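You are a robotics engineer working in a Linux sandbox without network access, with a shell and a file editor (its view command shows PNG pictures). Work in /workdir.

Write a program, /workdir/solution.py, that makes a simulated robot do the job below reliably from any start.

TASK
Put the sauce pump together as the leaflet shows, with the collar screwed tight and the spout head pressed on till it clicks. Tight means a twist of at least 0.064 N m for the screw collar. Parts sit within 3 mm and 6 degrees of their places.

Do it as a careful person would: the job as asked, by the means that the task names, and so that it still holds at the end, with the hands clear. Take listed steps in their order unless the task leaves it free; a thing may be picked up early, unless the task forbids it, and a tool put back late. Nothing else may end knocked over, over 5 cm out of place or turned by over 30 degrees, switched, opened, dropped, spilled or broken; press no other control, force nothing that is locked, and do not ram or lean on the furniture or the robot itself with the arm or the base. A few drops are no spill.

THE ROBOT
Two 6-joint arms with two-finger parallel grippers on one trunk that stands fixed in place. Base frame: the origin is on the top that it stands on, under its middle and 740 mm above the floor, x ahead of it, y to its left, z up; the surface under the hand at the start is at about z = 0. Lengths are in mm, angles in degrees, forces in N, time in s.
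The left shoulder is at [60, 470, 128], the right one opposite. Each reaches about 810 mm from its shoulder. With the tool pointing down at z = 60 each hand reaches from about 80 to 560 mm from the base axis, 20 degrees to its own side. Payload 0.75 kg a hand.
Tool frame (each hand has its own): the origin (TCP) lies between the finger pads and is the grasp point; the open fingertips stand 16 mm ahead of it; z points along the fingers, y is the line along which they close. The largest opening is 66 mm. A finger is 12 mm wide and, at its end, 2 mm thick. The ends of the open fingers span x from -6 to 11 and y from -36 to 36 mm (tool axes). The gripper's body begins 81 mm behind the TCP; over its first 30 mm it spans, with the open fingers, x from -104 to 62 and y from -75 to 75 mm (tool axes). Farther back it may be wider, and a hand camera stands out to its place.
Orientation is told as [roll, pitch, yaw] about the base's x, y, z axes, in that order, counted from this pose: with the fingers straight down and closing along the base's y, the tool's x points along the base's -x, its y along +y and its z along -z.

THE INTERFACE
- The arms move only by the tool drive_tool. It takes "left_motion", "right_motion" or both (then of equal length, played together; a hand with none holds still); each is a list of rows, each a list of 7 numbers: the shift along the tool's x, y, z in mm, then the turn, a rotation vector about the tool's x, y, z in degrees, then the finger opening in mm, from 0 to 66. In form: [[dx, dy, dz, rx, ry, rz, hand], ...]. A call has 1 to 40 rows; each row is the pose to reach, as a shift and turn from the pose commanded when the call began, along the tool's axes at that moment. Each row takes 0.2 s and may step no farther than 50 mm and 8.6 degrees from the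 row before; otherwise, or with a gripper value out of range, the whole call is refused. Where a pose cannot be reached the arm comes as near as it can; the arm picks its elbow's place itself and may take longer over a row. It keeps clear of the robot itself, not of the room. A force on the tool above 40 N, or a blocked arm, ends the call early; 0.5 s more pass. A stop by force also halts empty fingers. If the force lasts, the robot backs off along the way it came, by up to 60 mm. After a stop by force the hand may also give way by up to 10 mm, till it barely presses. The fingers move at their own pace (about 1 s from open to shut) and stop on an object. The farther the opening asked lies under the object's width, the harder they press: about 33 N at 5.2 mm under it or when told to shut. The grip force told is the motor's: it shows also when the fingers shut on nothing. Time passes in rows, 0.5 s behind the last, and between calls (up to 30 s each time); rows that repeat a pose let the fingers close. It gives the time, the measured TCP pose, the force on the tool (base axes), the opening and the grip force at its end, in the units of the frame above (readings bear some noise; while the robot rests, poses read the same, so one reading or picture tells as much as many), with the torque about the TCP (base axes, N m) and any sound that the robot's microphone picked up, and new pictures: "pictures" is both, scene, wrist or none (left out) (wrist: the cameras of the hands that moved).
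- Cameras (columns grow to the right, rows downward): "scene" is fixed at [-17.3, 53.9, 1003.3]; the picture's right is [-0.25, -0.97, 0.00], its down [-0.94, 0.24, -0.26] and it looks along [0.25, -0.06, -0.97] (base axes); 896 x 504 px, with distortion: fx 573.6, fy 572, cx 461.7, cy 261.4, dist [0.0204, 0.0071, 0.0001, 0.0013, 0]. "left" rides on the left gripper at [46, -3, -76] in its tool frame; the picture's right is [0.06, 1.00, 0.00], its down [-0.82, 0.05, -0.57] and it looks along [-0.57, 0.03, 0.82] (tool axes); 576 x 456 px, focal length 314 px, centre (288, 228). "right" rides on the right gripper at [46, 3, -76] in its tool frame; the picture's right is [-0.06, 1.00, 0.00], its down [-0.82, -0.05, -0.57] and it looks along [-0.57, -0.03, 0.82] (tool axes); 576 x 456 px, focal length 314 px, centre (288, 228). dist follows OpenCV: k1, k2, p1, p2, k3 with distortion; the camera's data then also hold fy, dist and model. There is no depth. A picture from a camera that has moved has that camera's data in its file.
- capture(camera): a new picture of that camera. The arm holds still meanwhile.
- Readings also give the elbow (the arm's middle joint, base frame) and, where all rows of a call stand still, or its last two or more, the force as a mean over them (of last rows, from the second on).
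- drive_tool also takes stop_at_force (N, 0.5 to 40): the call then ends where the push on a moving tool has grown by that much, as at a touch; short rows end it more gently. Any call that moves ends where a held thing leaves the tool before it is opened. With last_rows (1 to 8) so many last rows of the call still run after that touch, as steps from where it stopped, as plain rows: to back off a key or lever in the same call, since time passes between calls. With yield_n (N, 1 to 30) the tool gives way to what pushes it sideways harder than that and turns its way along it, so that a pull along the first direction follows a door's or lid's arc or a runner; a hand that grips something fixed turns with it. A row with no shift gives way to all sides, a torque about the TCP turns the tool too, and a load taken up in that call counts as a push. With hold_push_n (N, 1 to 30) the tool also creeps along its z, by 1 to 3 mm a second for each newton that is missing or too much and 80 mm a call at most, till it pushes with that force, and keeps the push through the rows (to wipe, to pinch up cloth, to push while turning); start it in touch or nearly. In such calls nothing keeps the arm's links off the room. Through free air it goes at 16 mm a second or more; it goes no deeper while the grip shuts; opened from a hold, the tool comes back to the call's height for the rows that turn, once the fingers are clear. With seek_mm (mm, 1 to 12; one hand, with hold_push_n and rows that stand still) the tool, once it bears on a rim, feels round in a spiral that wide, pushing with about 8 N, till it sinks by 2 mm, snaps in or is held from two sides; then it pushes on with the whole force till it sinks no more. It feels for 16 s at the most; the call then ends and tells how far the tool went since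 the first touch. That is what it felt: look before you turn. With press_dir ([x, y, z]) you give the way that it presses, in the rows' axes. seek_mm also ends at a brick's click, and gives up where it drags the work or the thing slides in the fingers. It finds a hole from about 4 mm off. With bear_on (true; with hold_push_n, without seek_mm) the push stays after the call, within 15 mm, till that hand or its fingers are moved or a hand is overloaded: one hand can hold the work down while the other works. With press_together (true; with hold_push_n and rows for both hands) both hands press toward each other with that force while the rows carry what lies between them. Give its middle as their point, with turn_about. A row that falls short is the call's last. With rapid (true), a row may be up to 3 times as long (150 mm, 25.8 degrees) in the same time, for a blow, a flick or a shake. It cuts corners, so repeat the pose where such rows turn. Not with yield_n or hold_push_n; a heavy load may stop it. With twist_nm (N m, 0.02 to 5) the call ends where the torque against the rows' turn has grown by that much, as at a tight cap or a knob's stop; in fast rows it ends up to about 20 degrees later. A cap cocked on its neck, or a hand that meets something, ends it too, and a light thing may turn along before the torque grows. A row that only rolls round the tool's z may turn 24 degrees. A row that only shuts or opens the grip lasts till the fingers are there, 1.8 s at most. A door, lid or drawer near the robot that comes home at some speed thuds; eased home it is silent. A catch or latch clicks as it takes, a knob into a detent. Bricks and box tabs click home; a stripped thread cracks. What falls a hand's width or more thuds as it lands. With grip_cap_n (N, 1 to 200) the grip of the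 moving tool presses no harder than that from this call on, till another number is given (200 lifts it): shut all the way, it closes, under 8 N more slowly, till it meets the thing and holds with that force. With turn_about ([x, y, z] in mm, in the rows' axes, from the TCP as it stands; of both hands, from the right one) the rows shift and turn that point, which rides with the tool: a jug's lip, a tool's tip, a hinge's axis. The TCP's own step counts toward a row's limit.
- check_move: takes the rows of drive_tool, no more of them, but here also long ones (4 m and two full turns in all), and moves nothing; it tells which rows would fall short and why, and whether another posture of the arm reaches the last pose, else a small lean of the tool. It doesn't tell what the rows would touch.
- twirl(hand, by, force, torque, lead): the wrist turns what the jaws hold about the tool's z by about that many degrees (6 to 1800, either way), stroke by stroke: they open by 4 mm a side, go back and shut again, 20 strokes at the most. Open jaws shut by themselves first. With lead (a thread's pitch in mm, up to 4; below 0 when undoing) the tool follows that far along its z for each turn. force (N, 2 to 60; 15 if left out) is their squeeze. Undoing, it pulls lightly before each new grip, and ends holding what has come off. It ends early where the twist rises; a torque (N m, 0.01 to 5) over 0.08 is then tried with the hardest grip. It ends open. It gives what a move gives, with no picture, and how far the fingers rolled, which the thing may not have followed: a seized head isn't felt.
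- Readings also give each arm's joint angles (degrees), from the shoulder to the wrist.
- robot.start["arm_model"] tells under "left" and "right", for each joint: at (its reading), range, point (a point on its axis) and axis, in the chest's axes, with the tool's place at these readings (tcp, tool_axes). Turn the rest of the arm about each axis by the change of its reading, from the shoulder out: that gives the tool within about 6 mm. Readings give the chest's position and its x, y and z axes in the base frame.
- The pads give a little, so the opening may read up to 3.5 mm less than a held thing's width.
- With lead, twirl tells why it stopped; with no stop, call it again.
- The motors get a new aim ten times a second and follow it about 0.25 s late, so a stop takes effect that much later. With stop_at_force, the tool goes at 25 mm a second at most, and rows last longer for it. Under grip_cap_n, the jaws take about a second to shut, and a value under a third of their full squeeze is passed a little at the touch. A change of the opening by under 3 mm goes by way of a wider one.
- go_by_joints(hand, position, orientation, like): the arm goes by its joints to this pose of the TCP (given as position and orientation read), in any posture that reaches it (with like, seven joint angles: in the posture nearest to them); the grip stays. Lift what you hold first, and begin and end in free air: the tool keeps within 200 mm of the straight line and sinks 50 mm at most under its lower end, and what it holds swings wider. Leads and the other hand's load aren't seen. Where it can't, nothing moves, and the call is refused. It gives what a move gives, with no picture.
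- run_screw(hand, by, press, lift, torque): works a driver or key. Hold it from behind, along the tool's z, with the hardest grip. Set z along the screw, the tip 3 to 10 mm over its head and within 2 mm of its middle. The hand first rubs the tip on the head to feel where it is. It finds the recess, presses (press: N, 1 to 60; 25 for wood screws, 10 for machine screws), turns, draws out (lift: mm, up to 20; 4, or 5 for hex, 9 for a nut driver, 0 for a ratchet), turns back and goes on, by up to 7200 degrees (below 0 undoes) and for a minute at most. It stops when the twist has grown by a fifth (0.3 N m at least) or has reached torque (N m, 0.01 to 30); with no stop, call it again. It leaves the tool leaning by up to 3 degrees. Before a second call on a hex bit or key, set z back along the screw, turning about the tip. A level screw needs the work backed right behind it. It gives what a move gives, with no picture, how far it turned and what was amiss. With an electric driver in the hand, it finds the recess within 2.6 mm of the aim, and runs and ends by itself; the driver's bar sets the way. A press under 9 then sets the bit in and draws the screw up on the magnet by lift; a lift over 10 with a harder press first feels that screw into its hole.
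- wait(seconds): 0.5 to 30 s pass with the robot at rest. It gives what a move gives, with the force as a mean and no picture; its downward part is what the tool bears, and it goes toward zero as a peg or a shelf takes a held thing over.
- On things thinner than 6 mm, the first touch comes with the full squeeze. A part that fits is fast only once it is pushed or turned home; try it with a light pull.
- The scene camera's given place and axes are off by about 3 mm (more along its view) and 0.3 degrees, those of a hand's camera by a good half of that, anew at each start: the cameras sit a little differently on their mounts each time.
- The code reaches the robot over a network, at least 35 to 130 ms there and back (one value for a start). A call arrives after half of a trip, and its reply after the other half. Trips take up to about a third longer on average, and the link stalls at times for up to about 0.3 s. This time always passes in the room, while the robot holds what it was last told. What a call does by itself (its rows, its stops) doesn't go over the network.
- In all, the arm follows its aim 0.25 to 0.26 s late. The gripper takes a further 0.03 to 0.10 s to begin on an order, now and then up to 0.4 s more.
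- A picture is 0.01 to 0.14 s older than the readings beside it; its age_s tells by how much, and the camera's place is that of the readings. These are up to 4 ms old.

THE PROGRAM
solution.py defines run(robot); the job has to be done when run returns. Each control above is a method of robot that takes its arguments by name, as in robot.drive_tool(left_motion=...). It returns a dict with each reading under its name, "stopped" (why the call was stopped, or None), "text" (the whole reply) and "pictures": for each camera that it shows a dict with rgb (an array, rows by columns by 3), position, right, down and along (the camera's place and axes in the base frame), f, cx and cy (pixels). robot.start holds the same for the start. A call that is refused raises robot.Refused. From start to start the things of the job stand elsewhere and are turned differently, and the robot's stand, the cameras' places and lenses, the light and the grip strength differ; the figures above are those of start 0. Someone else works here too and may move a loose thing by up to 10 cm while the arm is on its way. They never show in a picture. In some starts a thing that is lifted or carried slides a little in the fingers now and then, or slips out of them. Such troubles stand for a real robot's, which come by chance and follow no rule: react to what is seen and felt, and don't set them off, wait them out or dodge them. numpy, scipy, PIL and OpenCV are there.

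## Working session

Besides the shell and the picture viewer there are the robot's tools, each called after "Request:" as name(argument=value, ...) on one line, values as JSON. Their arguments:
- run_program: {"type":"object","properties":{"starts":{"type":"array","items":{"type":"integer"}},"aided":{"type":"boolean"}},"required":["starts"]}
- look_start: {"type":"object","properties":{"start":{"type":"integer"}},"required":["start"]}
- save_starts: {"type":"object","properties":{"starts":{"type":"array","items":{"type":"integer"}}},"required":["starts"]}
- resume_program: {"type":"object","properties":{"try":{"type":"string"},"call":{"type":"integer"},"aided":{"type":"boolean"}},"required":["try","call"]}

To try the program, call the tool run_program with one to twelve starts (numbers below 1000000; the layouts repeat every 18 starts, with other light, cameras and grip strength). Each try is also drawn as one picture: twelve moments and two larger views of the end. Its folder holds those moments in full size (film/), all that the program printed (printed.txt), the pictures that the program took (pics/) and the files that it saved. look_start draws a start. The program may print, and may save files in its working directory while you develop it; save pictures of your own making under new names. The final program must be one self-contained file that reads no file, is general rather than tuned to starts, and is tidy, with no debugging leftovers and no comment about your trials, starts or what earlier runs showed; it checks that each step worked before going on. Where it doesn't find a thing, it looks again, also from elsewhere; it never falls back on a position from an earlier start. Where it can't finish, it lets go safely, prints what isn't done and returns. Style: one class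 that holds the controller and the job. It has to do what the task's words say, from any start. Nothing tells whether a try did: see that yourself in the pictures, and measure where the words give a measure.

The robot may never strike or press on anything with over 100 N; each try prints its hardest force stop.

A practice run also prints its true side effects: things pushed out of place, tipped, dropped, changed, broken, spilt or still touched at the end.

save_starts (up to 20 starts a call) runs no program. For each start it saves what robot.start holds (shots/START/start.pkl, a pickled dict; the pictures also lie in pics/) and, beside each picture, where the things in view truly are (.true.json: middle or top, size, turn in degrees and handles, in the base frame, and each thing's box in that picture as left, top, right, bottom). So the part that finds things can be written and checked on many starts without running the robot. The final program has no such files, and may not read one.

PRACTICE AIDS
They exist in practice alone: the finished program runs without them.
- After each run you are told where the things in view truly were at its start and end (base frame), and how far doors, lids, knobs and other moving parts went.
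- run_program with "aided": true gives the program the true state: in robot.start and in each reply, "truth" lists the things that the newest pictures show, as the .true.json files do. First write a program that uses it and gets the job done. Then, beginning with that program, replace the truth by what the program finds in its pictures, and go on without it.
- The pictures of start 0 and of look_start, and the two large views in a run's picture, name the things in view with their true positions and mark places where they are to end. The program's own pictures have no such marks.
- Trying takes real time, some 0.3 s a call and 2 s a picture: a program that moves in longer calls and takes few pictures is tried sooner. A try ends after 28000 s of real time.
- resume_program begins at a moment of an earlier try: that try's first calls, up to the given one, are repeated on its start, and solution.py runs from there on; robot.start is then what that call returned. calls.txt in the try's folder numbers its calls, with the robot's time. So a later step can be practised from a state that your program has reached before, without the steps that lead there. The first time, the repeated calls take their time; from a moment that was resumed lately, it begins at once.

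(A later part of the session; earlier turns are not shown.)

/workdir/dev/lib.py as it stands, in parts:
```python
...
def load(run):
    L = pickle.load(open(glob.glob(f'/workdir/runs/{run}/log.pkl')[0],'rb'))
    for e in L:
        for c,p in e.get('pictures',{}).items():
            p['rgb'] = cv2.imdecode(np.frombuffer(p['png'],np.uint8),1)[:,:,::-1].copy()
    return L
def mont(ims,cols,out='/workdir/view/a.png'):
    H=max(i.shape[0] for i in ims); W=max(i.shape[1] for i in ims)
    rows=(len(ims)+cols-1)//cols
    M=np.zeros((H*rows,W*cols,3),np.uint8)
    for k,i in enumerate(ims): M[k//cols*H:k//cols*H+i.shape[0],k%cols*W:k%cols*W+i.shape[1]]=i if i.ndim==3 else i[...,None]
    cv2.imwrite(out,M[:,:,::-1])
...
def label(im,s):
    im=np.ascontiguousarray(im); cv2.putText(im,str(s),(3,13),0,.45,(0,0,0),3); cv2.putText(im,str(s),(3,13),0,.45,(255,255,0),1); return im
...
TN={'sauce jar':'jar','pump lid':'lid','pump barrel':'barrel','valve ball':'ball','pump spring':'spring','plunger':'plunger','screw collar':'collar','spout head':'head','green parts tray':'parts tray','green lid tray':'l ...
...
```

```bash
cd /workdir; cat >> dev/lib.py <<'E'
def loadlog(run,pics=True):
    f=open(glob.glob(f'/workdir/runs/{run}/log.pkl')[0],'rb'); L=[]
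    while True:
        try: e=pickle.load(f)
        except EOFError: break
        if pics:
            for p in e['pictures'].values(): p['rgb']=cv2.imdecode(np.frombuffer(p['png'],np.uint8),1)[:,:,::-1].copy()
        L.append(e)
    return L
def shot_truth(s):
    T={}
    for k in (s%18,s%18+18):
        for f in glob.glob(f'/workdir/shots/{k}/pics/*.true.json'):
            j=json.load(open(f))
            for t in (j if isinstance(j,list) else j.get('things',j.get('truth'))): T.setdefault(TN.get(t['name'],t['name']),t)
    return T
E
python - <<'E'
exec(open('dev/lib.py').read())
L=loadlog('012_start1')
for e in L[60:67]:
    if e['stopped']: print(e['n'],e['right_joint angles'],e['right_elbow'],e['right_position'])
for s in range(18):
    T=shot_truth(s); print(s,[(k[:9],t['centre'],t.get('yaw')) for k,t in T.items() if k not in TN.values() and 'cloth' not in k and 'shirt' not in k][:3])
mont([label(cv2.resize(cv2.imread(f'shots/{s}/pics/000_scene.png')[:,:,::-1],None,fx=.62,fy=.62,interpolation=cv2.INTER_AREA),s) for s in (1,9,11,12,15,17)],3)
E
```

```text
60 [82.5, -30.5, 0.0, 131.7, -2.7, 74.9, 11.3] [47.0, -570.0, 416.9] [96.1, -266.1, 159.7]
63 [82.5, -30.4, 0.0, 134.5, -1.0, 70.9, 12.7] [47.0, -570.0, 416.9] [90.6, -263.9, 145.0]
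65 [82.5, -30.3, 0.0, 134.4, -2.0, 71.1, 12.3] [46.8, -569.2, 417.0] [94.0, -265.3, 144.8]
66 [82.3, -28.6, 0.0, 137.2, -2.1, 67.1, 12.1] [48.1, -561.1, 420.1] [94.5, -264.9, 125.0]
0 [('sauce pum', [600.0, 100.0, 133.0], -90.0)]
1 [('sauce pum', [505.0, 121.0, 133.0], -89.0)]
2 [('sauce pum', [560.0, 64.0, 133.0], -90.0)]
3 [('sauce pum', [502.0, 118.0, 133.0], -87.0)]
4 [('sauce pum', [600.0, 100.0, 133.0], -90.0)]
5 [('sauce pum', [600.0, 100.0, 133.0], -90.0)]
6 [('sauce pum', [600.0, 100.0, 133.0], -90.0)]
7 [('sauce pum', [614.0, 105.0, 133.0], -90.0)]
8 [('sauce pum', [600.0, 100.0, 133.0], -90.0)]
9 [('sauce pum', [560.0, 3.0, 133.0], -89.0)]
10 [('sauce pum', [609.0, 102.0, 133.0], -89.0)]
11 [('box of ni', [380.0, -850.0, 241.0], 90.0)]
12 [('sauce pum', [509.0, 134.0, 133.0], -92.0)]
13 [('sauce pum', [549.0, 120.0, 133.0], -89.0)]
14 [('sauce pum', [600.0, 100.0, 133.0], -90.0)]
15 [('sauce pum', [507.0, 114.0, 133.0], -89.0)]
16 [('sauce pum', [600.0, 100.0, 133.0], -90.0)]
17 [('sauce pum', [503.0, 111.0, 133.0], -88.0)]
```

View /workdir/view/a.png

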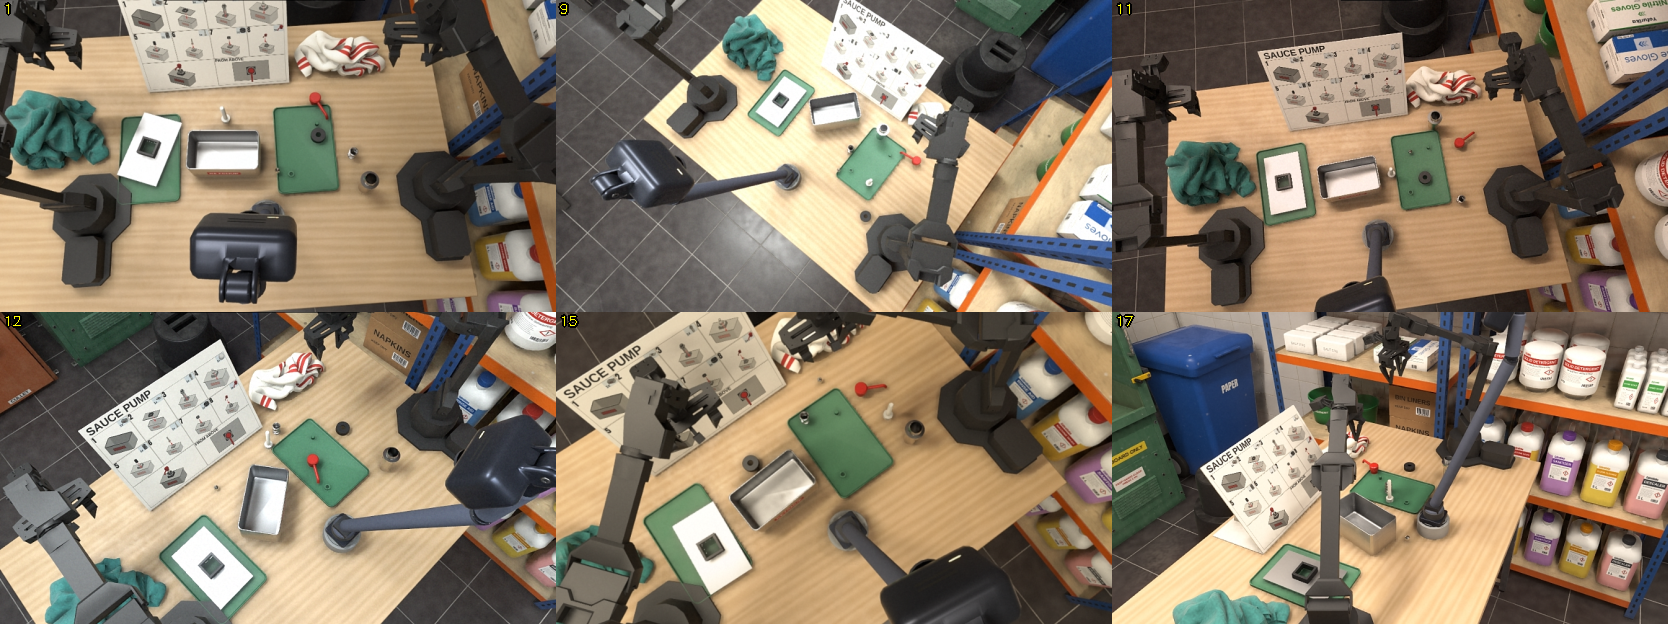

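```bash
cd /workdir; ls; ls src dev runs | head -100; wc -l src/* dev/*.py
```

```text
dev
pics
runs
shots
solution.py
src
start0
view
dev:
a1.py
a2.py
base.py
build.sh
c.sh
e1.py
e2.py
e3.py
e4.py
fing.py
fit0.pkl
fit0.py
fr.py
fr2.py
geo.py
kin.py
lib.py
m1.py
m2.py
mont.py
ov.py
shapes.py
t1.py
t2.py
t3.py
t4.py
t5.py
wrap.py
x1.py
x2.py
x3.py
x4.py

runs:
002_start14
003_start0
005_start0
005_start10
005_start5
006_start0
007_start0
008_start0
009_start0
010_start0
011_start0
012_start1
012_start16
012_start4
012_start7
013_start4

src:
10_head.py
20_arm.py
30_shapes.py
40_vision.py
50_job.py
    86 src/10_head.py
    73 src/20_arm.py
   140 src/30_shapes.py
   269 src/40_vision.py
   312 src/50_job.py
     7 dev/a1.py
     9 dev/a2.py
    59 dev/base.py
    22 dev/e1.py
    26 dev/e2.py
    19 dev/e3.py
    28 dev/e4.py
    21 dev/fing.py
    81 dev/fit0.py
    28 dev/fr.py
    16 dev/fr2.py
    60 dev/geo.py
    56 dev/kin.py
    68 dev/lib.py
    59 dev/m1.py
    75 dev/m2.py
    16 dev/mont.py
    11 dev/ov.py
    22 dev/shapes.py
     8 dev/t1.py
    48 dev/t2.py
    36 dev/t3.py
     6 dev/t4.py
    46 dev/t5.py
    38 dev/wrap.py
    14 dev/x1.py
    14 dev/x2.py
     4 dev/x3.py
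    20 dev/x4.py
  1797 total
```

```bash
cd /workdir; cat src/10_head.py src/20_arm.py src/30_shapes.py
```

```text
"""Puts the sauce pump together: lid, barrel, ball, spring, plunger, collar, spout head.

The arms' readings are some degrees off, so the program first calibrates both arms against the jar,
the lid and the trays.  Things are found by fitting their outlines to the edges in the pictures.
Poses are 4x4 matrices in the base frame, lengths are in mm and angles in degrees.
"""
from types import SimpleNamespace as Record

import cv2
import numpy as np
from scipy.spatial.transform import Rotation

# ---------------------------------------------------------------- poses

X, Y, Z = np.eye(3)
DOWN = np.diag([-1.0, 1.0, -1.0])


def rot(vector):
    return cv2.Rodrigues(np.radians(np.asarray(vector, float)))[0]


def rotvec(matrix):
    return Rotation.from_matrix(matrix[:3, :3]).as_rotvec(degrees=True)


def frame(place=(0, 0, 0), axes=np.eye(3)):
    pose = np.eye(4)
    pose[:3, :3], pose[:3, 3] = axes, place
    return pose


def upright(place, yaw=0.0):
    return frame(place, rot(Z * yaw))


def inverse(pose):
    return frame(-pose[:3, :3].T @ pose[:3, 3], pose[:3, :3].T)


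def carry(pose, points):
    return np.asarray(points, float) @ pose[:3, :3].T + pose[:3, 3]


def shifted(pose, by):
    return frame(pose[:3, 3] + by, pose[:3, :3])


def nudged(pose, step):
    """The pose turned about its own origin by step[:3] and shifted by step[3:], in base axes."""
    return frame(pose[:3, 3] + step[3:], rot(step[:3]) @ pose[:3, :3])


def step_between(first, second):
    return np.r_[rotvec(second[:3, :3] @ first[:3, :3].T), second[:3, 3] - first[:3, 3]]


def heading(vector):
    return np.degrees(np.arctan2(vector[1], vector[0]))


def yaw_of(pose):
    return heading(pose[:3, 0])


def tilt_of(pose):
    return np.degrees(np.arccos(np.clip(pose[2, 2], -1, 1)))


def wrap(angle, period=360.0):
    return (angle + period / 2) % period - period / 2


def length(vector):
    return np.linalg.norm(vector, axis=-1)


def unit(vector):
    return vector / (length(vector)[..., None] + 1e-12)


def pointing(yaw, pitch=0.0):
    """Tool axes with the camera looking toward yaw; a positive pitch makes it look more steeply down."""
    return rot(Z * yaw) @ rot(Y * pitch) @ DOWN


# ---------------------------------------------------------------- the arms

SIDE = {"left": 1, "right": -1}
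SHOULDER = {"left": np.array([60.0, 470.0, 128.0]), "right": np.array([60.0, -470.0, 128.0])}
UPPER_ARM, FOREARM, HAND = np.array([59.55, 0.0, 300.0]), 300.0, 199.7
MOUNT = {"left": frame([46.4, -2.9, -76.6], rot([-28.07, -26.45, 83.63])),
         "right": frame([46.5, 2.9, -76.2], rot([-26.87, -28.54, 90.22]))}
# An arm's errors: six joint zeros, three sags, the foot's tilt and shift, the camera's turn and shift.
ERROR_SPREAD = np.array([1, 1, 1, 2.5, 2.5, 2.5, .3, .3, .3, .4, .4, 4, 4, 5, .25, .25, .25, 1.5, 1.5, 1.5])
MOUNT_ERRORS = slice(14, 20)


def chain(hand, joints):
    """The tool's pose at these joint angles, and each joint's axis and a point on it."""
    spin = -SIDE[hand] * Z
    links = ((spin, SHOULDER[hand]), (Y, 0 * Z), (Y, UPPER_ARM), (spin, FOREARM * Z), (Y, 0 * Z), (spin, 0 * Z))
    axes, place, lines, points = np.eye(3), np.zeros(3), [], []
    for angle, (axis, link) in zip(joints, links):
        place = place + axes @ link
        lines.append(axes @ axis)
        points.append(place)
        axes = axes @ rot(axis * angle)
    return frame(place + HAND * axes[:, 2], axes), np.array(lines), np.array(points)


def joints_for(hand, pose):
    """Joint angles that give this pose with the elbow up, or None if it is out of reach."""
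    wrist = pose[:3, 3] - HAND * pose[:3, 2] - SHOULDER[hand]
    upper, crank = length(UPPER_ARM), np.arctan2(UPPER_ARM[0], UPPER_ARM[2])
    cosine = (wrist @ wrist - upper ** 2 - FOREARM ** 2) / (2 * upper * FOREARM)
    if abs(cosine) > 1:
        return None
    bend = np.arccos(cosine)
    lean = np.arctan2(length(wrist[:2]), wrist[2]) - np.arctan2(FOREARM * np.sin(bend), upper + FOREARM * cosine)
    swing, shoulder, elbow = heading(wrist), np.degrees(lean - crank), np.degrees(bend + crank)
    rest = (rot(Z * swing) @ rot(Y * (shoulder + elbow))).T @ pose[:3, :3]
    roll = wrap(heading(rest[:, 2]), 180)
    rest = rot(-Z * roll) @ rest
    pitch = np.degrees(np.arctan2(rest[0, 2], rest[2, 2]))
    side = -SIDE[hand]
    return np.array([side * swing, shoulder, elbow, side * roll, pitch, side * yaw_of(rot(-Y * pitch) @ rest)])


def joint_twists(lines, points, about):
    """Turn and shift of a point on the hand for one degree of each joint, as columns."""
    return np.hstack([lines, np.radians(np.cross(lines, about - points))]).T


def gravity_torques(pose, lines, points):
    masses = ((1, .8, (points[1] + points[2]) / 2), (2, .8, .4 * points[2] + .6 * points[4]),
              (4, .9, carry(pose, [-15, 0, -130])))
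    return np.array([sum(mass * 9.81e-3 * np.cross(Z, place - points[j]) @ lines[j]
                         for link, mass, place in masses if link >= j) for j in (1, 2, 4)])


def arm_error(hand, joints, errors):
    """The motion that takes the tool's pose as read to its true pose, and the twists of the arm's errors."""
    read, lines, points = chain(hand, joints)
    torques = gravity_torques(read, lines, points) - [5.0, 2.5, 0.0]
    bent = joints + errors[:6]
    bent[[1, 2, 4]] += errors[6:9] * torques
    true, lines, points = chain(hand, bent)
    foot = frame(SHOULDER[hand] + errors[11:14], rot([*errors[9:11], 0])) @ frame(-SHOULDER[hand])
    twists = joint_twists(lines, points, np.zeros(3))
    tilts = joint_twists(np.eye(3)[:2], SHOULDER[hand], np.zeros(3))
    return foot @ true @ inverse(read), np.hstack([twists, twists[:, [1, 2, 4]] * torques, tilts, np.eye(6)[:, 3:]])


def body_twists(pose):
    """Twists about the base's origin for the steps of nudged()."""
    return np.hstack([joint_twists(np.eye(3), pose[:3, 3], np.zeros(3)), np.eye(6)[:, 3:]])


# ---------------------------------------------------------------- shapes
# An edge is a row of ten numbers: a point, the edge's direction, the change of colour that is expected
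# from its left to its right (zero for any change) and its weight.  Outlines run counter-clockwise.

ANY, FROM_BRIGHT = np.zeros(3), np.full(3, -0.58)
FROM_DARK, FROM_GREEN, FROM_RED = -FROM_BRIGHT, np.array([1.4, -1.4, 0]), np.array([-.7, 1.1, .3])


def edges(points, directions, tone=ANY, weight=1.0):
    rows = np.empty((len(points), 10))
    rows[:, :3], rows[:, 3:6], rows[:, 6:9], rows[:, 9] = points, directions, tone, weight
    return rows


def line(start, end, tone=ANY, weight=1.0, step=2.5):
    span = np.subtract(end, start)
    count = max(2, round(length(span) / step))
    return edges(start + np.outer(np.arange(count) + .5, span / count), unit(span), tone, weight)


def ring(radius, z, tone=ANY, weight=1.0):
    angles = np.linspace(0, 2 * np.pi, int(14 + 1.8 * radius), endpoint=False)
    outward = np.c_[np.cos(angles), np.sin(angles), 0 * angles]
    return edges(radius * outward + z * Z, np.cross(Z, outward), tone, weight)


def oblong(long, wide, z, corner=0.0, tone=ANY, weight=1.0, step=2.5):
    """The straight stretches of a level rectangle whose corners are rounded or cut."""
    sides = []
    for turn, (out, along) in zip((0, 90, 180, 270), ((long, wide), (wide, long)) * 2):
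        ends = np.array([[out / 2, corner - along / 2, z], [out / 2, along / 2 - corner, z]]) @ rot(Z * turn).T
        sides.append(line(*ends, tone, weight, step))
    return np.vstack(sides)


def posts(side, low, high, tone=ANY, weight=1.0):
    return np.vstack([line([x, y, low], [x, y, high], tone, weight)
                      for x in (-side / 2, side / 2) for y in (-side / 2, side / 2)])


def rod(radius, start, end, tone=ANY, weight=1.0):
    """A solid cylinder; a number for an end is a height on the z axis."""
    start, end = (Z * end if np.isscalar(end) else np.array(end, float) for end in (start, end))
    return Record(radius=radius, start=start, span=length(end - start), axis=unit(end - start), tone=tone,
                  weight=weight)


def block(long, wide, low, high):
    return np.array([[-long / 2, -wide / 2, low], [long / 2, wide / 2, high]])


def shape(*lines, rods=(), blocks=(), ball=0.0):
    return Record(edges=np.vstack([np.empty((0, 10)), *lines]), rods=rods, blocks=blocks, ball=ball)


def outline(form, eye):
    """The edges of a shape, the limbs of its round parts and the horizon that a ball mirrors, as seen from eye."""
    rows = [form.edges]
    for part in form.rods:
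        toward = eye - part.start
        toward = toward - part.axis * (toward @ part.axis)
        if part.weight and length(toward) > 1.3 * part.radius:
            cosine, toward = part.radius / length(toward), unit(toward)
            for side in (1, -1):
                out = toward * cosine + side * np.cross(part.axis, toward) * np.sqrt(1 - cosine ** 2)
                ends = part.start + part.radius * out + np.outer([.5, part.span - .5], part.axis)
                rows.append(line(*ends[::side], part.tone, part.weight))
    if form.ball:
        toward = eye - form.ball * Z
        sine = form.ball / length(toward)
        first = unit(np.cross(toward, [.1, .2, 1.0]))
        axes = np.array([first, np.cross(unit(toward), first), unit(toward)])
        limb = ring(form.ball * np.sqrt(1 - sine ** 2), form.ball * sine)
        rows.append(edges(limb[:, :3] @ axes + form.ball * Z, limb[:, 3:6] @ axes, weight=.7))
        level = ring(1.0, 0.0)
        rows.append(edges(form.ball * (unit(unit(toward) + level[:, :3]) + Z), level[:, 3:6]))
    return np.vstack(rows)


def hidden(form, points, eye, slack=0.25):
    """Which of the points the shape's solid parts hide from eye."""
    ray, result = eye - points + 1e-9, np.zeros(len(points), bool)
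    for low, high in form.blocks:
        first, second = (low + slack - points) / ray, (high - slack - points) / ray
        result |= np.minimum(first, second).max(1).clip(0) < np.maximum(first, second).min(1).clip(None, 1)
    for part in form.rods:
        height, climb = (points - part.start) @ part.axis, ray @ part.axis + 1e-9
        first, second = (slack - height) / climb, (part.span - slack - height) / climb
        enter, leave = np.minimum(first, second).clip(0), np.maximum(first, second).clip(None, 1)
        aside, drift = points - part.start - np.outer(height, part.axis), ray - np.outer(climb, part.axis)
        nearest = np.clip(-(aside * drift).sum(1) / ((drift * drift).sum(1) + 1e-9), enter, leave)
        result |= (enter < leave) & (length(aside + drift * nearest[:, None]) < part.radius - slack)
    return result


def clearance(form, points):
    """How far each of the points lies from the shape's solid parts."""
    gaps = [length(np.maximum(low - points, points - high).clip(0)) for low, high in form.blocks]
    for part in form.rods:
        height = (points - part.start) @ part.axis
        aside = length(points - part.start - height[..., None] * part.axis) - part.radius
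        gaps.append(np.hypot(aside.clip(0), np.maximum(-height, height - part.span).clip(0)))
    if form.ball:
        gaps.append(length(points - form.ball * Z) - form.ball)
    return np.min(gaps, 0)


def walls(long, wide, height, thick):
    return ([block(thick, wide, 0, height) + X * side * (long - thick) / 2 for side in (1, -1)]
            + [block(long, thick, 0, height) + Y * side * (wide - thick) / 2 for side in (1, -1)])


TRAY_EDGES = oblong(170.3, 260.4, 9.5, 15, FROM_GREEN, step=6), oblong(170.3, 260.4, 0, 15, FROM_GREEN, .3, 6)
SHAPES = {
    "lid tray": shape(*TRAY_EDGES, blocks=walls(170, 260, 9.5, 5)),
    "parts tray": shape(*TRAY_EDGES, blocks=walls(170, 260, 9.5, 5),
                        rods=[rod(8, [-45, -75, 0], [-45, -75, 11], weight=0),
                              rod(4.5, [40, 70, 0], [40, 70, 16], weight=0)]),
    "jar": shape(oblong(189.4, 109.2, 85.3, 14, FROM_BRIGHT, step=5), oblong(186.2, 106, 85.3, 12, FROM_DARK, step=5),
                 blocks=[block(188, 108, 0, 84)]),
    "lid": shape(oblong(196.8, 116.6, 11.8, 2, step=6), oblong(49.7, 49.7, 29.6, 1),
                 oblong(37.6, 37.6, 29.6, 1, weight=.4), oblong(49.7, 49.7, 11.8, 1, FROM_DARK),
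                 posts(49.7, 11.8, 29.6), blocks=[block(196, 116, 9.8, 11.8), block(49.7, 49.7, 11.8, 29.6)]),
    "barrel": shape(ring(14.1, 102.3, FROM_DARK), ring(23.95, 86.4), ring(23.95, 82.4, weight=.5),
                    ring(15.9, 0, weight=.5),
                    rods=[rod(15.9, 0, 82.4), rod(23.95, 82.4, 86.4), rod(15.4, 86.4, 102.3, weight=.4)]),
    "ball": shape(ball=8.0),
    "spring": shape(ring(12.3, 34.5, FROM_BRIGHT), ring(9.6, 34.5, FROM_DARK), rods=[rod(12.3, 0, 34.5, weight=.3)]),
    "plunger": shape(ring(12.7, 13.8), ring(12.7, 0, weight=.5), ring(4.9, 86),
                     rods=[rod(12.7, 0, 13.8), rod(5.8, 13.8, 84.5)]),
    "collar": shape(ring(21.2, 16.5, FROM_DARK), ring(21.2, 1, FROM_DARK), ring(7.4, 16.5),
                    rods=[rod(21.2, 1, 16.5, FROM_DARK)]),
    "head": shape(ring(14.4, 33, weight=.3), ring(16.85, 30.3, FROM_RED), ring(16.85, 18.3, FROM_RED),
                  ring(12.65, .5, FROM_RED),
                  rods=[rod(16.85, 18.3, 30.3, FROM_RED), rod(12.65, .5, 18.3, FROM_RED), rod(14, 29, 33, weight=0),
                        rod(3.9, [17, 0, 23.5], [60.5, 0, 23.5], FROM_RED),
                        rod(3.9, [62.7, 0, 21.5], [68, 0, 11], FROM_RED)]),
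}
```

```bash
cd /workdir; cat src/40_vision.py
```

```text
# ---------------------------------------------------------------- pictures

# One finger at no opening, in tool axes: tip, tip, root, carriage, carriage, back.
FINGER = np.array([[8.83, 0, 16.05], [-1.5, 0, 16.1], [-28.15, 7.1, -60], [-2, 70, -70], [21, 48, -38], [21, 24, -37],
                   [15.85, 22.45, -25]])


def project(view, points):
    """Columns and rows of points in a view, and their depths."""
    local = (points - view.camera[:3, 3]) @ view.camera[:3, :3]
    return local[..., :2] / np.maximum(local[..., 2:], 1.0) * view.focal + view.centre, local[..., 2]


def sample(image, places, method=cv2.INTER_LINEAR):
    """The image's values at a two-dimensional array of places."""
    return cv2.remap(image, places.astype(np.float32), None, method)


def make_view(name, picture, read, joints, gap):
    """A picture without distortion, with the part of it that the fingers leave free."""
    rgb, centre = np.asarray(picture["rgb"], np.uint8), np.array([picture["cx"], picture["cy"]]) - .5
    view = Record(name=name, focal=picture["f"], centre=centre, read=read, joints=joints, gap=gap, maps=None,
                  jitter=np.zeros(6), fingers=None)
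    free = np.full(rgb.shape[:2], 255, np.uint8)
    if name == "scene":
        lens = [np.array([[view.focal, 0, centre[0]], [0, fy, centre[1]], [0, 0, 1]])
                for fy in (picture.get("fy", view.focal), view.focal)]
        rgb, free = (cv2.undistort(image, lens[0], np.asarray(picture.get("dist", np.zeros(5)), float), None, lens[1])
                     for image in (rgb, free))
        axes = Rotation.from_matrix(np.array([picture[key] for key in ("right", "down", "along")]).T).as_matrix()
        view.given = frame(picture["position"], axes)
    else:
        view.camera = MOUNT[name]
        fingers = [(FINGER + Y * gap / 2) * [1, side, 1] for side in (1, -1)]
        for corners in fingers:
            cv2.fillPoly(free, [project(view, corners)[0].round().astype(np.int32)], 0)
        view.fingers = shape(*(line(*np.array(ends)[::side], FROM_DARK, step=1.5)
                               for side, (tip, heel, root, *_, back) in zip((1, -1), fingers)
                               for ends in ((tip, heel), (heel, .6 * heel + .4 * root), (.6 * tip + .4 * back, tip))))
    view.rgb = rgb
    view.free = cv2.erode(free, np.ones((5, 5) if name == "scene" else (15, 15), np.uint8), borderValue=255) > 250
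    view.free[:2] = view.free[-2:] = view.free[:, :2] = view.free[:, -2:] = False
    return view


def in_sight(view, places):
    columns, rows = (np.clip(places[..., k] + .5, 0, view.free.shape[1 - k] - 1).astype(int) for k in (0, 1))
    return view.free[rows, columns]


def set_camera(view, errors):
    """Works out where the tools and the camera truly were when the picture was taken."""
    view.tools, view.twists = {}, {}
    for hand in SIDE:
        motion, view.twists[hand] = arm_error(hand, view.joints[hand], errors[hand])
        view.tools[hand] = motion @ view.read[hand]
    if view.name == "scene":
        view.camera = nudged(view.given, errors["scene"])
    else:
        view.camera = view.tools[view.name] @ nudged(MOUNT[view.name], errors[view.name][MOUNT_ERRORS])
    view.camera = nudged(view.camera, view.jitter)


def place_in(view, body):
    """A body's pose in the base frame; that of a held body is kept in its hand's frame."""
    return view.tools[body.hand] @ body.pose if body.hand else body.pose


def seen_edges(view, body, others=(), pose=None):
    """A body's edges in the base frame that nothing known hides, with their places and normals in the picture."""
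    pose, eye = place_in(view, body) if pose is None else pose, view.camera[:3, 3]
    near_eye = carry(inverse(pose), eye)
    rows = outline(body.shape, near_eye)
    rows = rows[~hidden(body.shape, rows[:, :3], near_eye)]
    rows[:, :3], rows[:, 3:6] = carry(pose, rows[:, :3]), rows[:, 3:6] @ pose[:3, :3].T
    for other in others:
        if other is not body and len(rows):
            back = inverse(place_in(view, other))
            rows = rows[~hidden(other.shape, carry(back, rows[:, :3]), carry(back, eye))]
    places, depths = project(view, rows[:, :3])
    along = project(view, rows[:, :3] + rows[:, 3:6])[0] - places
    rows[:, 9] *= np.minimum(1.0, length(along) * 1.2) * (depths > 20)
    return rows, places, unit(along)[:, ::-1] * [-1, 1]


def edge_profiles(view, body, others, reach):
    """The edges in the picture across each of a body's own, and how these move with a twist of the body."""
    rows, places, normals = seen_edges(view, body, others)
    if body.shape is not view.fingers:
        keep = in_sight(view, places) & (rows[:, 9] > 0)
        rows, places, normals = rows[keep], places[keep], normals[keep]
    if len(rows) < 4:
        return None
    offsets = np.arange(-reach - 2, reach + 3)
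    across = places[:, None] + normals[:, None] * offsets[:, None]
    aside = normals[:, None, ::-1] * [1, -1]
    left, middle, right = (sample(view.rgb, across + aside * step, cv2.INTER_CUBIC).astype(np.float32)
                           for step in (-1.2, 0, 1.2))
    colours = (left + middle + right) / 3
    change, crossing = colours[:, 2:] - colours[:, :-2], length(right - left)[:, 1:-1]
    tones = rows[:, None, 6:9]
    contrast = np.where(tones.any(2), (change * tones).sum(2), length(change))
    before, peak, after = contrast[:, :-2], contrast[:, 1:-1], contrast[:, 2:]
    found = offsets[2:-2] + ((after - before) / (2 * np.maximum(2 * peak - before - after, 1e-3))).clip(-.5, .5)
    clear = (peak - .5 * crossing[:, 1:-1]).clip(0) / (colours[:, 2:-2].mean(2) + 60)
    strength = clear ** 2 / (clear ** 2 + .12 ** 2) * (peak > before) * (peak >= after)
    if body.shape is not view.fingers:
        strength *= in_sight(view, across[:, 2:-2])
    depth = (rows[:, :3] - view.camera[:3, 3]) @ view.camera[:3, 2]
    slope = np.c_[normals * view.focal, -((places - view.centre) * normals).sum(1)] / depth[:, None]
    slope = slope @ view.camera[:3, :3].T
    return Record(found=found, strength=strength, weight=rows[:, 9], places=places, normals=normals,
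                  slopes=np.c_[np.radians(np.cross(rows[:, :3], slope)), slope])


def pull(profile, moved, width):
    """How far each edge is drawn by the picture's edges within about width pixels, and how surely."""
    gaps = profile.found - moved[:, None]
    shares = profile.strength / (1 + (gaps / width) ** 2) ** 2
    total = shares.sum(1)
    return (shares * gaps).sum(1) / (total + 1e-9), profile.weight * total / (total + .3)


def twists_about(origin, axes):
    """Twists about the base's origin for turns about these axes through origin and shifts along them."""
    return np.hstack([joint_twists(axes.T, origin, np.zeros(3)), np.vstack([np.zeros((3, 3)), axes])])


def adjust(views, bodies, others, errors, widths, calibrate=False):
    """Moves the bodies, and if asked the errors of arms and cameras, till the outlines lie on the pictures' edges.

    Each body is held to its guess by its spread.  Each picture's camera may be a little off by itself.
    """
    spreads = [body.spread for body in bodies] + [JITTER] * len(views)
    names = list(errors) if calibrate else []
    spreads += [SCENE_SPREAD if name == "scene" else ERROR_SPREAD for name in names]
    ends = np.cumsum([0] + [len(spread) for spread in spreads])
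    slots = [slice(*ends[k:k + 2]) for k in range(len(spreads))]
    view_slots, error_slots = slots[len(bodies):], dict(zip(names, slots[len(bodies) + len(views):]))
    prior = np.concatenate(spreads) ** -2.0
    for width in widths:
        terms = []
        for view, view_slot in zip(views, view_slots):
            eye = view.camera[:3, 3]
            fingers = [Record(shape=view.fingers, hand=view.name, pose=np.eye(4))] * (calibrate and bool(view.fingers))
            for body, slot in zip(bodies + fingers, slots[:len(bodies)] + [None]):
                profile = edge_profiles(view, body, others if slot else (), int(2.5 * width + 2))
                if profile is None:
                    continue
                links = np.zeros((6, ends[-1]))
                links[:, view_slot] = -twists_about(eye, np.eye(3)) * (body.hand != view.name)
                if slot:
                    axes = view.tools[body.hand][:3, :3] if body.hand else np.eye(3)
                    links[:, slot] = twists_about(place_in(view, body)[:3, 3], axes)
                if calibrate and view.name == "scene":
                    links[:, error_slots["scene"]] = -twists_about(eye, np.eye(3))
                elif calibrate:
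                    mount = twists_about(eye, view.tools[view.name][:3, :3])
                    links[:, error_slots[view.name]] = -np.c_[view.twists[view.name] * (not body.hand), mount]
                used = links.any(0).nonzero()[0]
                terms.append((profile, used, profile.slopes @ links[:, used], body))
        strayed = np.concatenate([step_between(body.guess, body.pose) for body in bodies]
                                 + [view.jitter for view in views] + [errors[name] for name in names])
        step = np.zeros(ends[-1])
        for _ in range(4):
            stiffness, force = np.diag(prior), -prior * (strayed + step)
            for profile, used, slopes, _body in terms:
                gaps, sureness = pull(profile, slopes @ step[used], width)
                weights = sureness * min(1.0, 60 / profile.weight.sum()) / max(width, 1.0) ** 2 * 2
                stiffness[np.ix_(used, used)] += slopes.T @ (slopes * weights[:, None])
                force[used] += slopes.T @ (weights * gaps)
            step += 1.4 * np.linalg.solve(stiffness, force)
        for body, slot in zip(bodies, slots):
            body.pose = nudged(body.pose, step[slot])
        for name in names:
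            errors[name] = errors[name] + step[error_slots[name]]
        for view, slot in zip(views, view_slots):
            view.jitter = view.jitter + step[slot]
            set_camera(view, errors)
    doubt = np.sqrt(np.diag(np.linalg.inv(stiffness)))
    for body, slot in zip(bodies, slots):
        mine = [(pull(profile, slopes @ step[used], 1.0)[1].sum(), profile.weight.sum())
                for profile, used, slopes, owner in terms if owner is body]
        matched, body.seen = np.sum(mine, 0) if mine else (0.0, 0.0)
        body.match, body.doubt = matched / (body.seen + 3), doubt[slot]


def edge_maps(view):
    """For eight directions, how clear an edge of that direction lies near each pixel."""
    if view.maps is None:
        image = cv2.GaussianBlur(view.rgb.astype(np.float32), (0, 0), .7)
        right, down = (cv2.Sobel(image, cv2.CV_32F, *order, scale=.25) for order in ((1, 0), (0, 1)))
        xx, xy, yy = ((first * second).sum(2) for first, second in ((right, right), (right, down), (down, down)))
        power = (xx + yy) / (cv2.blur(image.mean(2), (5, 5)) + 60) ** 2
        clear, double = power / (power + .15 ** 2) * view.free, np.arctan2(2 * xy, xx - yy)
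        maps = [clear * np.cos(double - k * np.pi / 4).clip(0) for k in range(8)]
        view.maps = np.array([255 * cv2.GaussianBlur(cv2.dilate(one.astype(np.float32), np.ones((2, 2))), (0, 0), .8)
                              for one in maps]).astype(np.uint8)
    return view.maps


def sweep(view, rows, normals, origin, steps):
    """For each small step of these edges about origin, the weight that finds an edge and the weight in sight."""
    if not len(rows):
        return np.zeros((2, len(steps)))
    local, arm = carry(inverse(view.camera), rows[:, :3]), rows[:, :3] - origin
    moves = np.concatenate([np.radians(np.cross(np.eye(3)[:, None], arm)), np.eye(3)[:, None] + 0 * arm])
    moves = np.moveaxis(moves @ view.camera[:3, :3], 2, 0).astype(np.float32)
    x, y, z = steps.astype(np.float32) @ moves + local.T[:, None].astype(np.float32)
    scale, (height, width) = view.focal / np.maximum(z, 1), view.free.shape
    pixels = ((y * scale + view.centre[1] + .5).clip(0, height - 1).astype(np.int32) * width
              + (x * scale + view.centre[0] + .5).clip(0, width - 1).astype(np.int32))
    bins = np.round(np.arctan2(normals[:, 1], normals[:, 0]) / np.pi * 8).astype(np.int32) % 8
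    weight = rows[:, 9].astype(np.float32)
    return np.array([edge_maps(view).take(pixels + bins * height * width) @ weight / 255,
                     view.free.take(pixels) @ weight])


def grid(*ranges):
    """All steps within the six half ranges, each given with its spacing as a pair, or as 0."""
    axes = [np.arange(-(one[0] // one[1]), one[0] // one[1] + 1) * one[1] if one else [0.0] for one in ranges]
    return np.stack(np.meshgrid(*axes, indexing="ij"), -1).reshape(-1, 6)


def search(views, body, others, steps):
    """Moves the body by the step that lays it best on the pictures' edges."""
    total = np.zeros((2, len(steps)))
    for view in views:
        rows, _, normals = seen_edges(view, body, others)
        axes = view.tools[body.hand][:3, :3] if body.hand else np.eye(3)
        total += sweep(view, rows, normals, place_in(view, body)[:3, 3], (steps.reshape(-1, 3) @ axes.T).reshape(-1, 6))
    body.pose = nudged(body.pose, steps[np.argmax(total[0] - .25 * total[1])])


def best_turn(view, bodies, others):
    """The turn of the camera that lays these bodies best on its picture, and the weight of edges then found."""
    rows, places, normals = (np.concatenate(one) for one in zip(*(seen_edges(view, body, others) for body in bodies)))
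    near = (rows[:, 9] > .4) & (abs(places - view.centre) < view.centre + 40).all(1)
    steps = grid((7, .5), (7, .5), (6, 1.5), 0, 0, 0)
    steps[:, :3] = steps[:, :3] @ view.camera[:3, :3].T
    found, seen = sweep(view, rows[near], normals[near], view.camera[:3, 3], steps)
    best = np.argmax(found - .15 * seen)
    return -steps[best], found[best]


def rough_errors(views, bodies, others):
    """A first estimate of an arm's errors, from how far each of its pictures looks aside."""
    slopes, offsets = [], []
    for view in views:
        turn, found = best_turn(view, bodies, others)
        if found > 25:
            eye, axes = view.camera[:3, 3], view.camera[:3, :3]
            twists = np.c_[view.twists[view.name], twists_about(eye, np.eye(3)) @ turn]
            ahead = np.radians(np.cross(twists[:3].T, eye + 250 * axes[:, 2])).T + twists[3:]
            seen = np.vstack([3 * axes[:, 2] @ twists[:3], axes[:, :2].T @ ahead])
            slopes.append(seen[:, :-1])
            offsets.append(seen[:, -1])
    errors, weights = np.zeros(len(ERROR_SPREAD)), np.ones(len(slopes))
    for _ in range(10 * bool(slopes)):
        stiffness = np.einsum("n,nij,nik->jk", weights, slopes, slopes) + np.diag(9 / ERROR_SPREAD[:14] ** 2)
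        errors[:14] = np.linalg.solve(stiffness, np.einsum("n,nij,ni->j", weights, slopes, offsets))
        weights = 1 / (1 + (length(np.array(slopes) @ errors[:14] - offsets) / 5) ** 2)
    return errors


JITTER = np.array([.08, .08, .08, .4, .4, .4])
SCENE_SPREAD = np.array([.3, .3, .3, 3, 3, 4])
```

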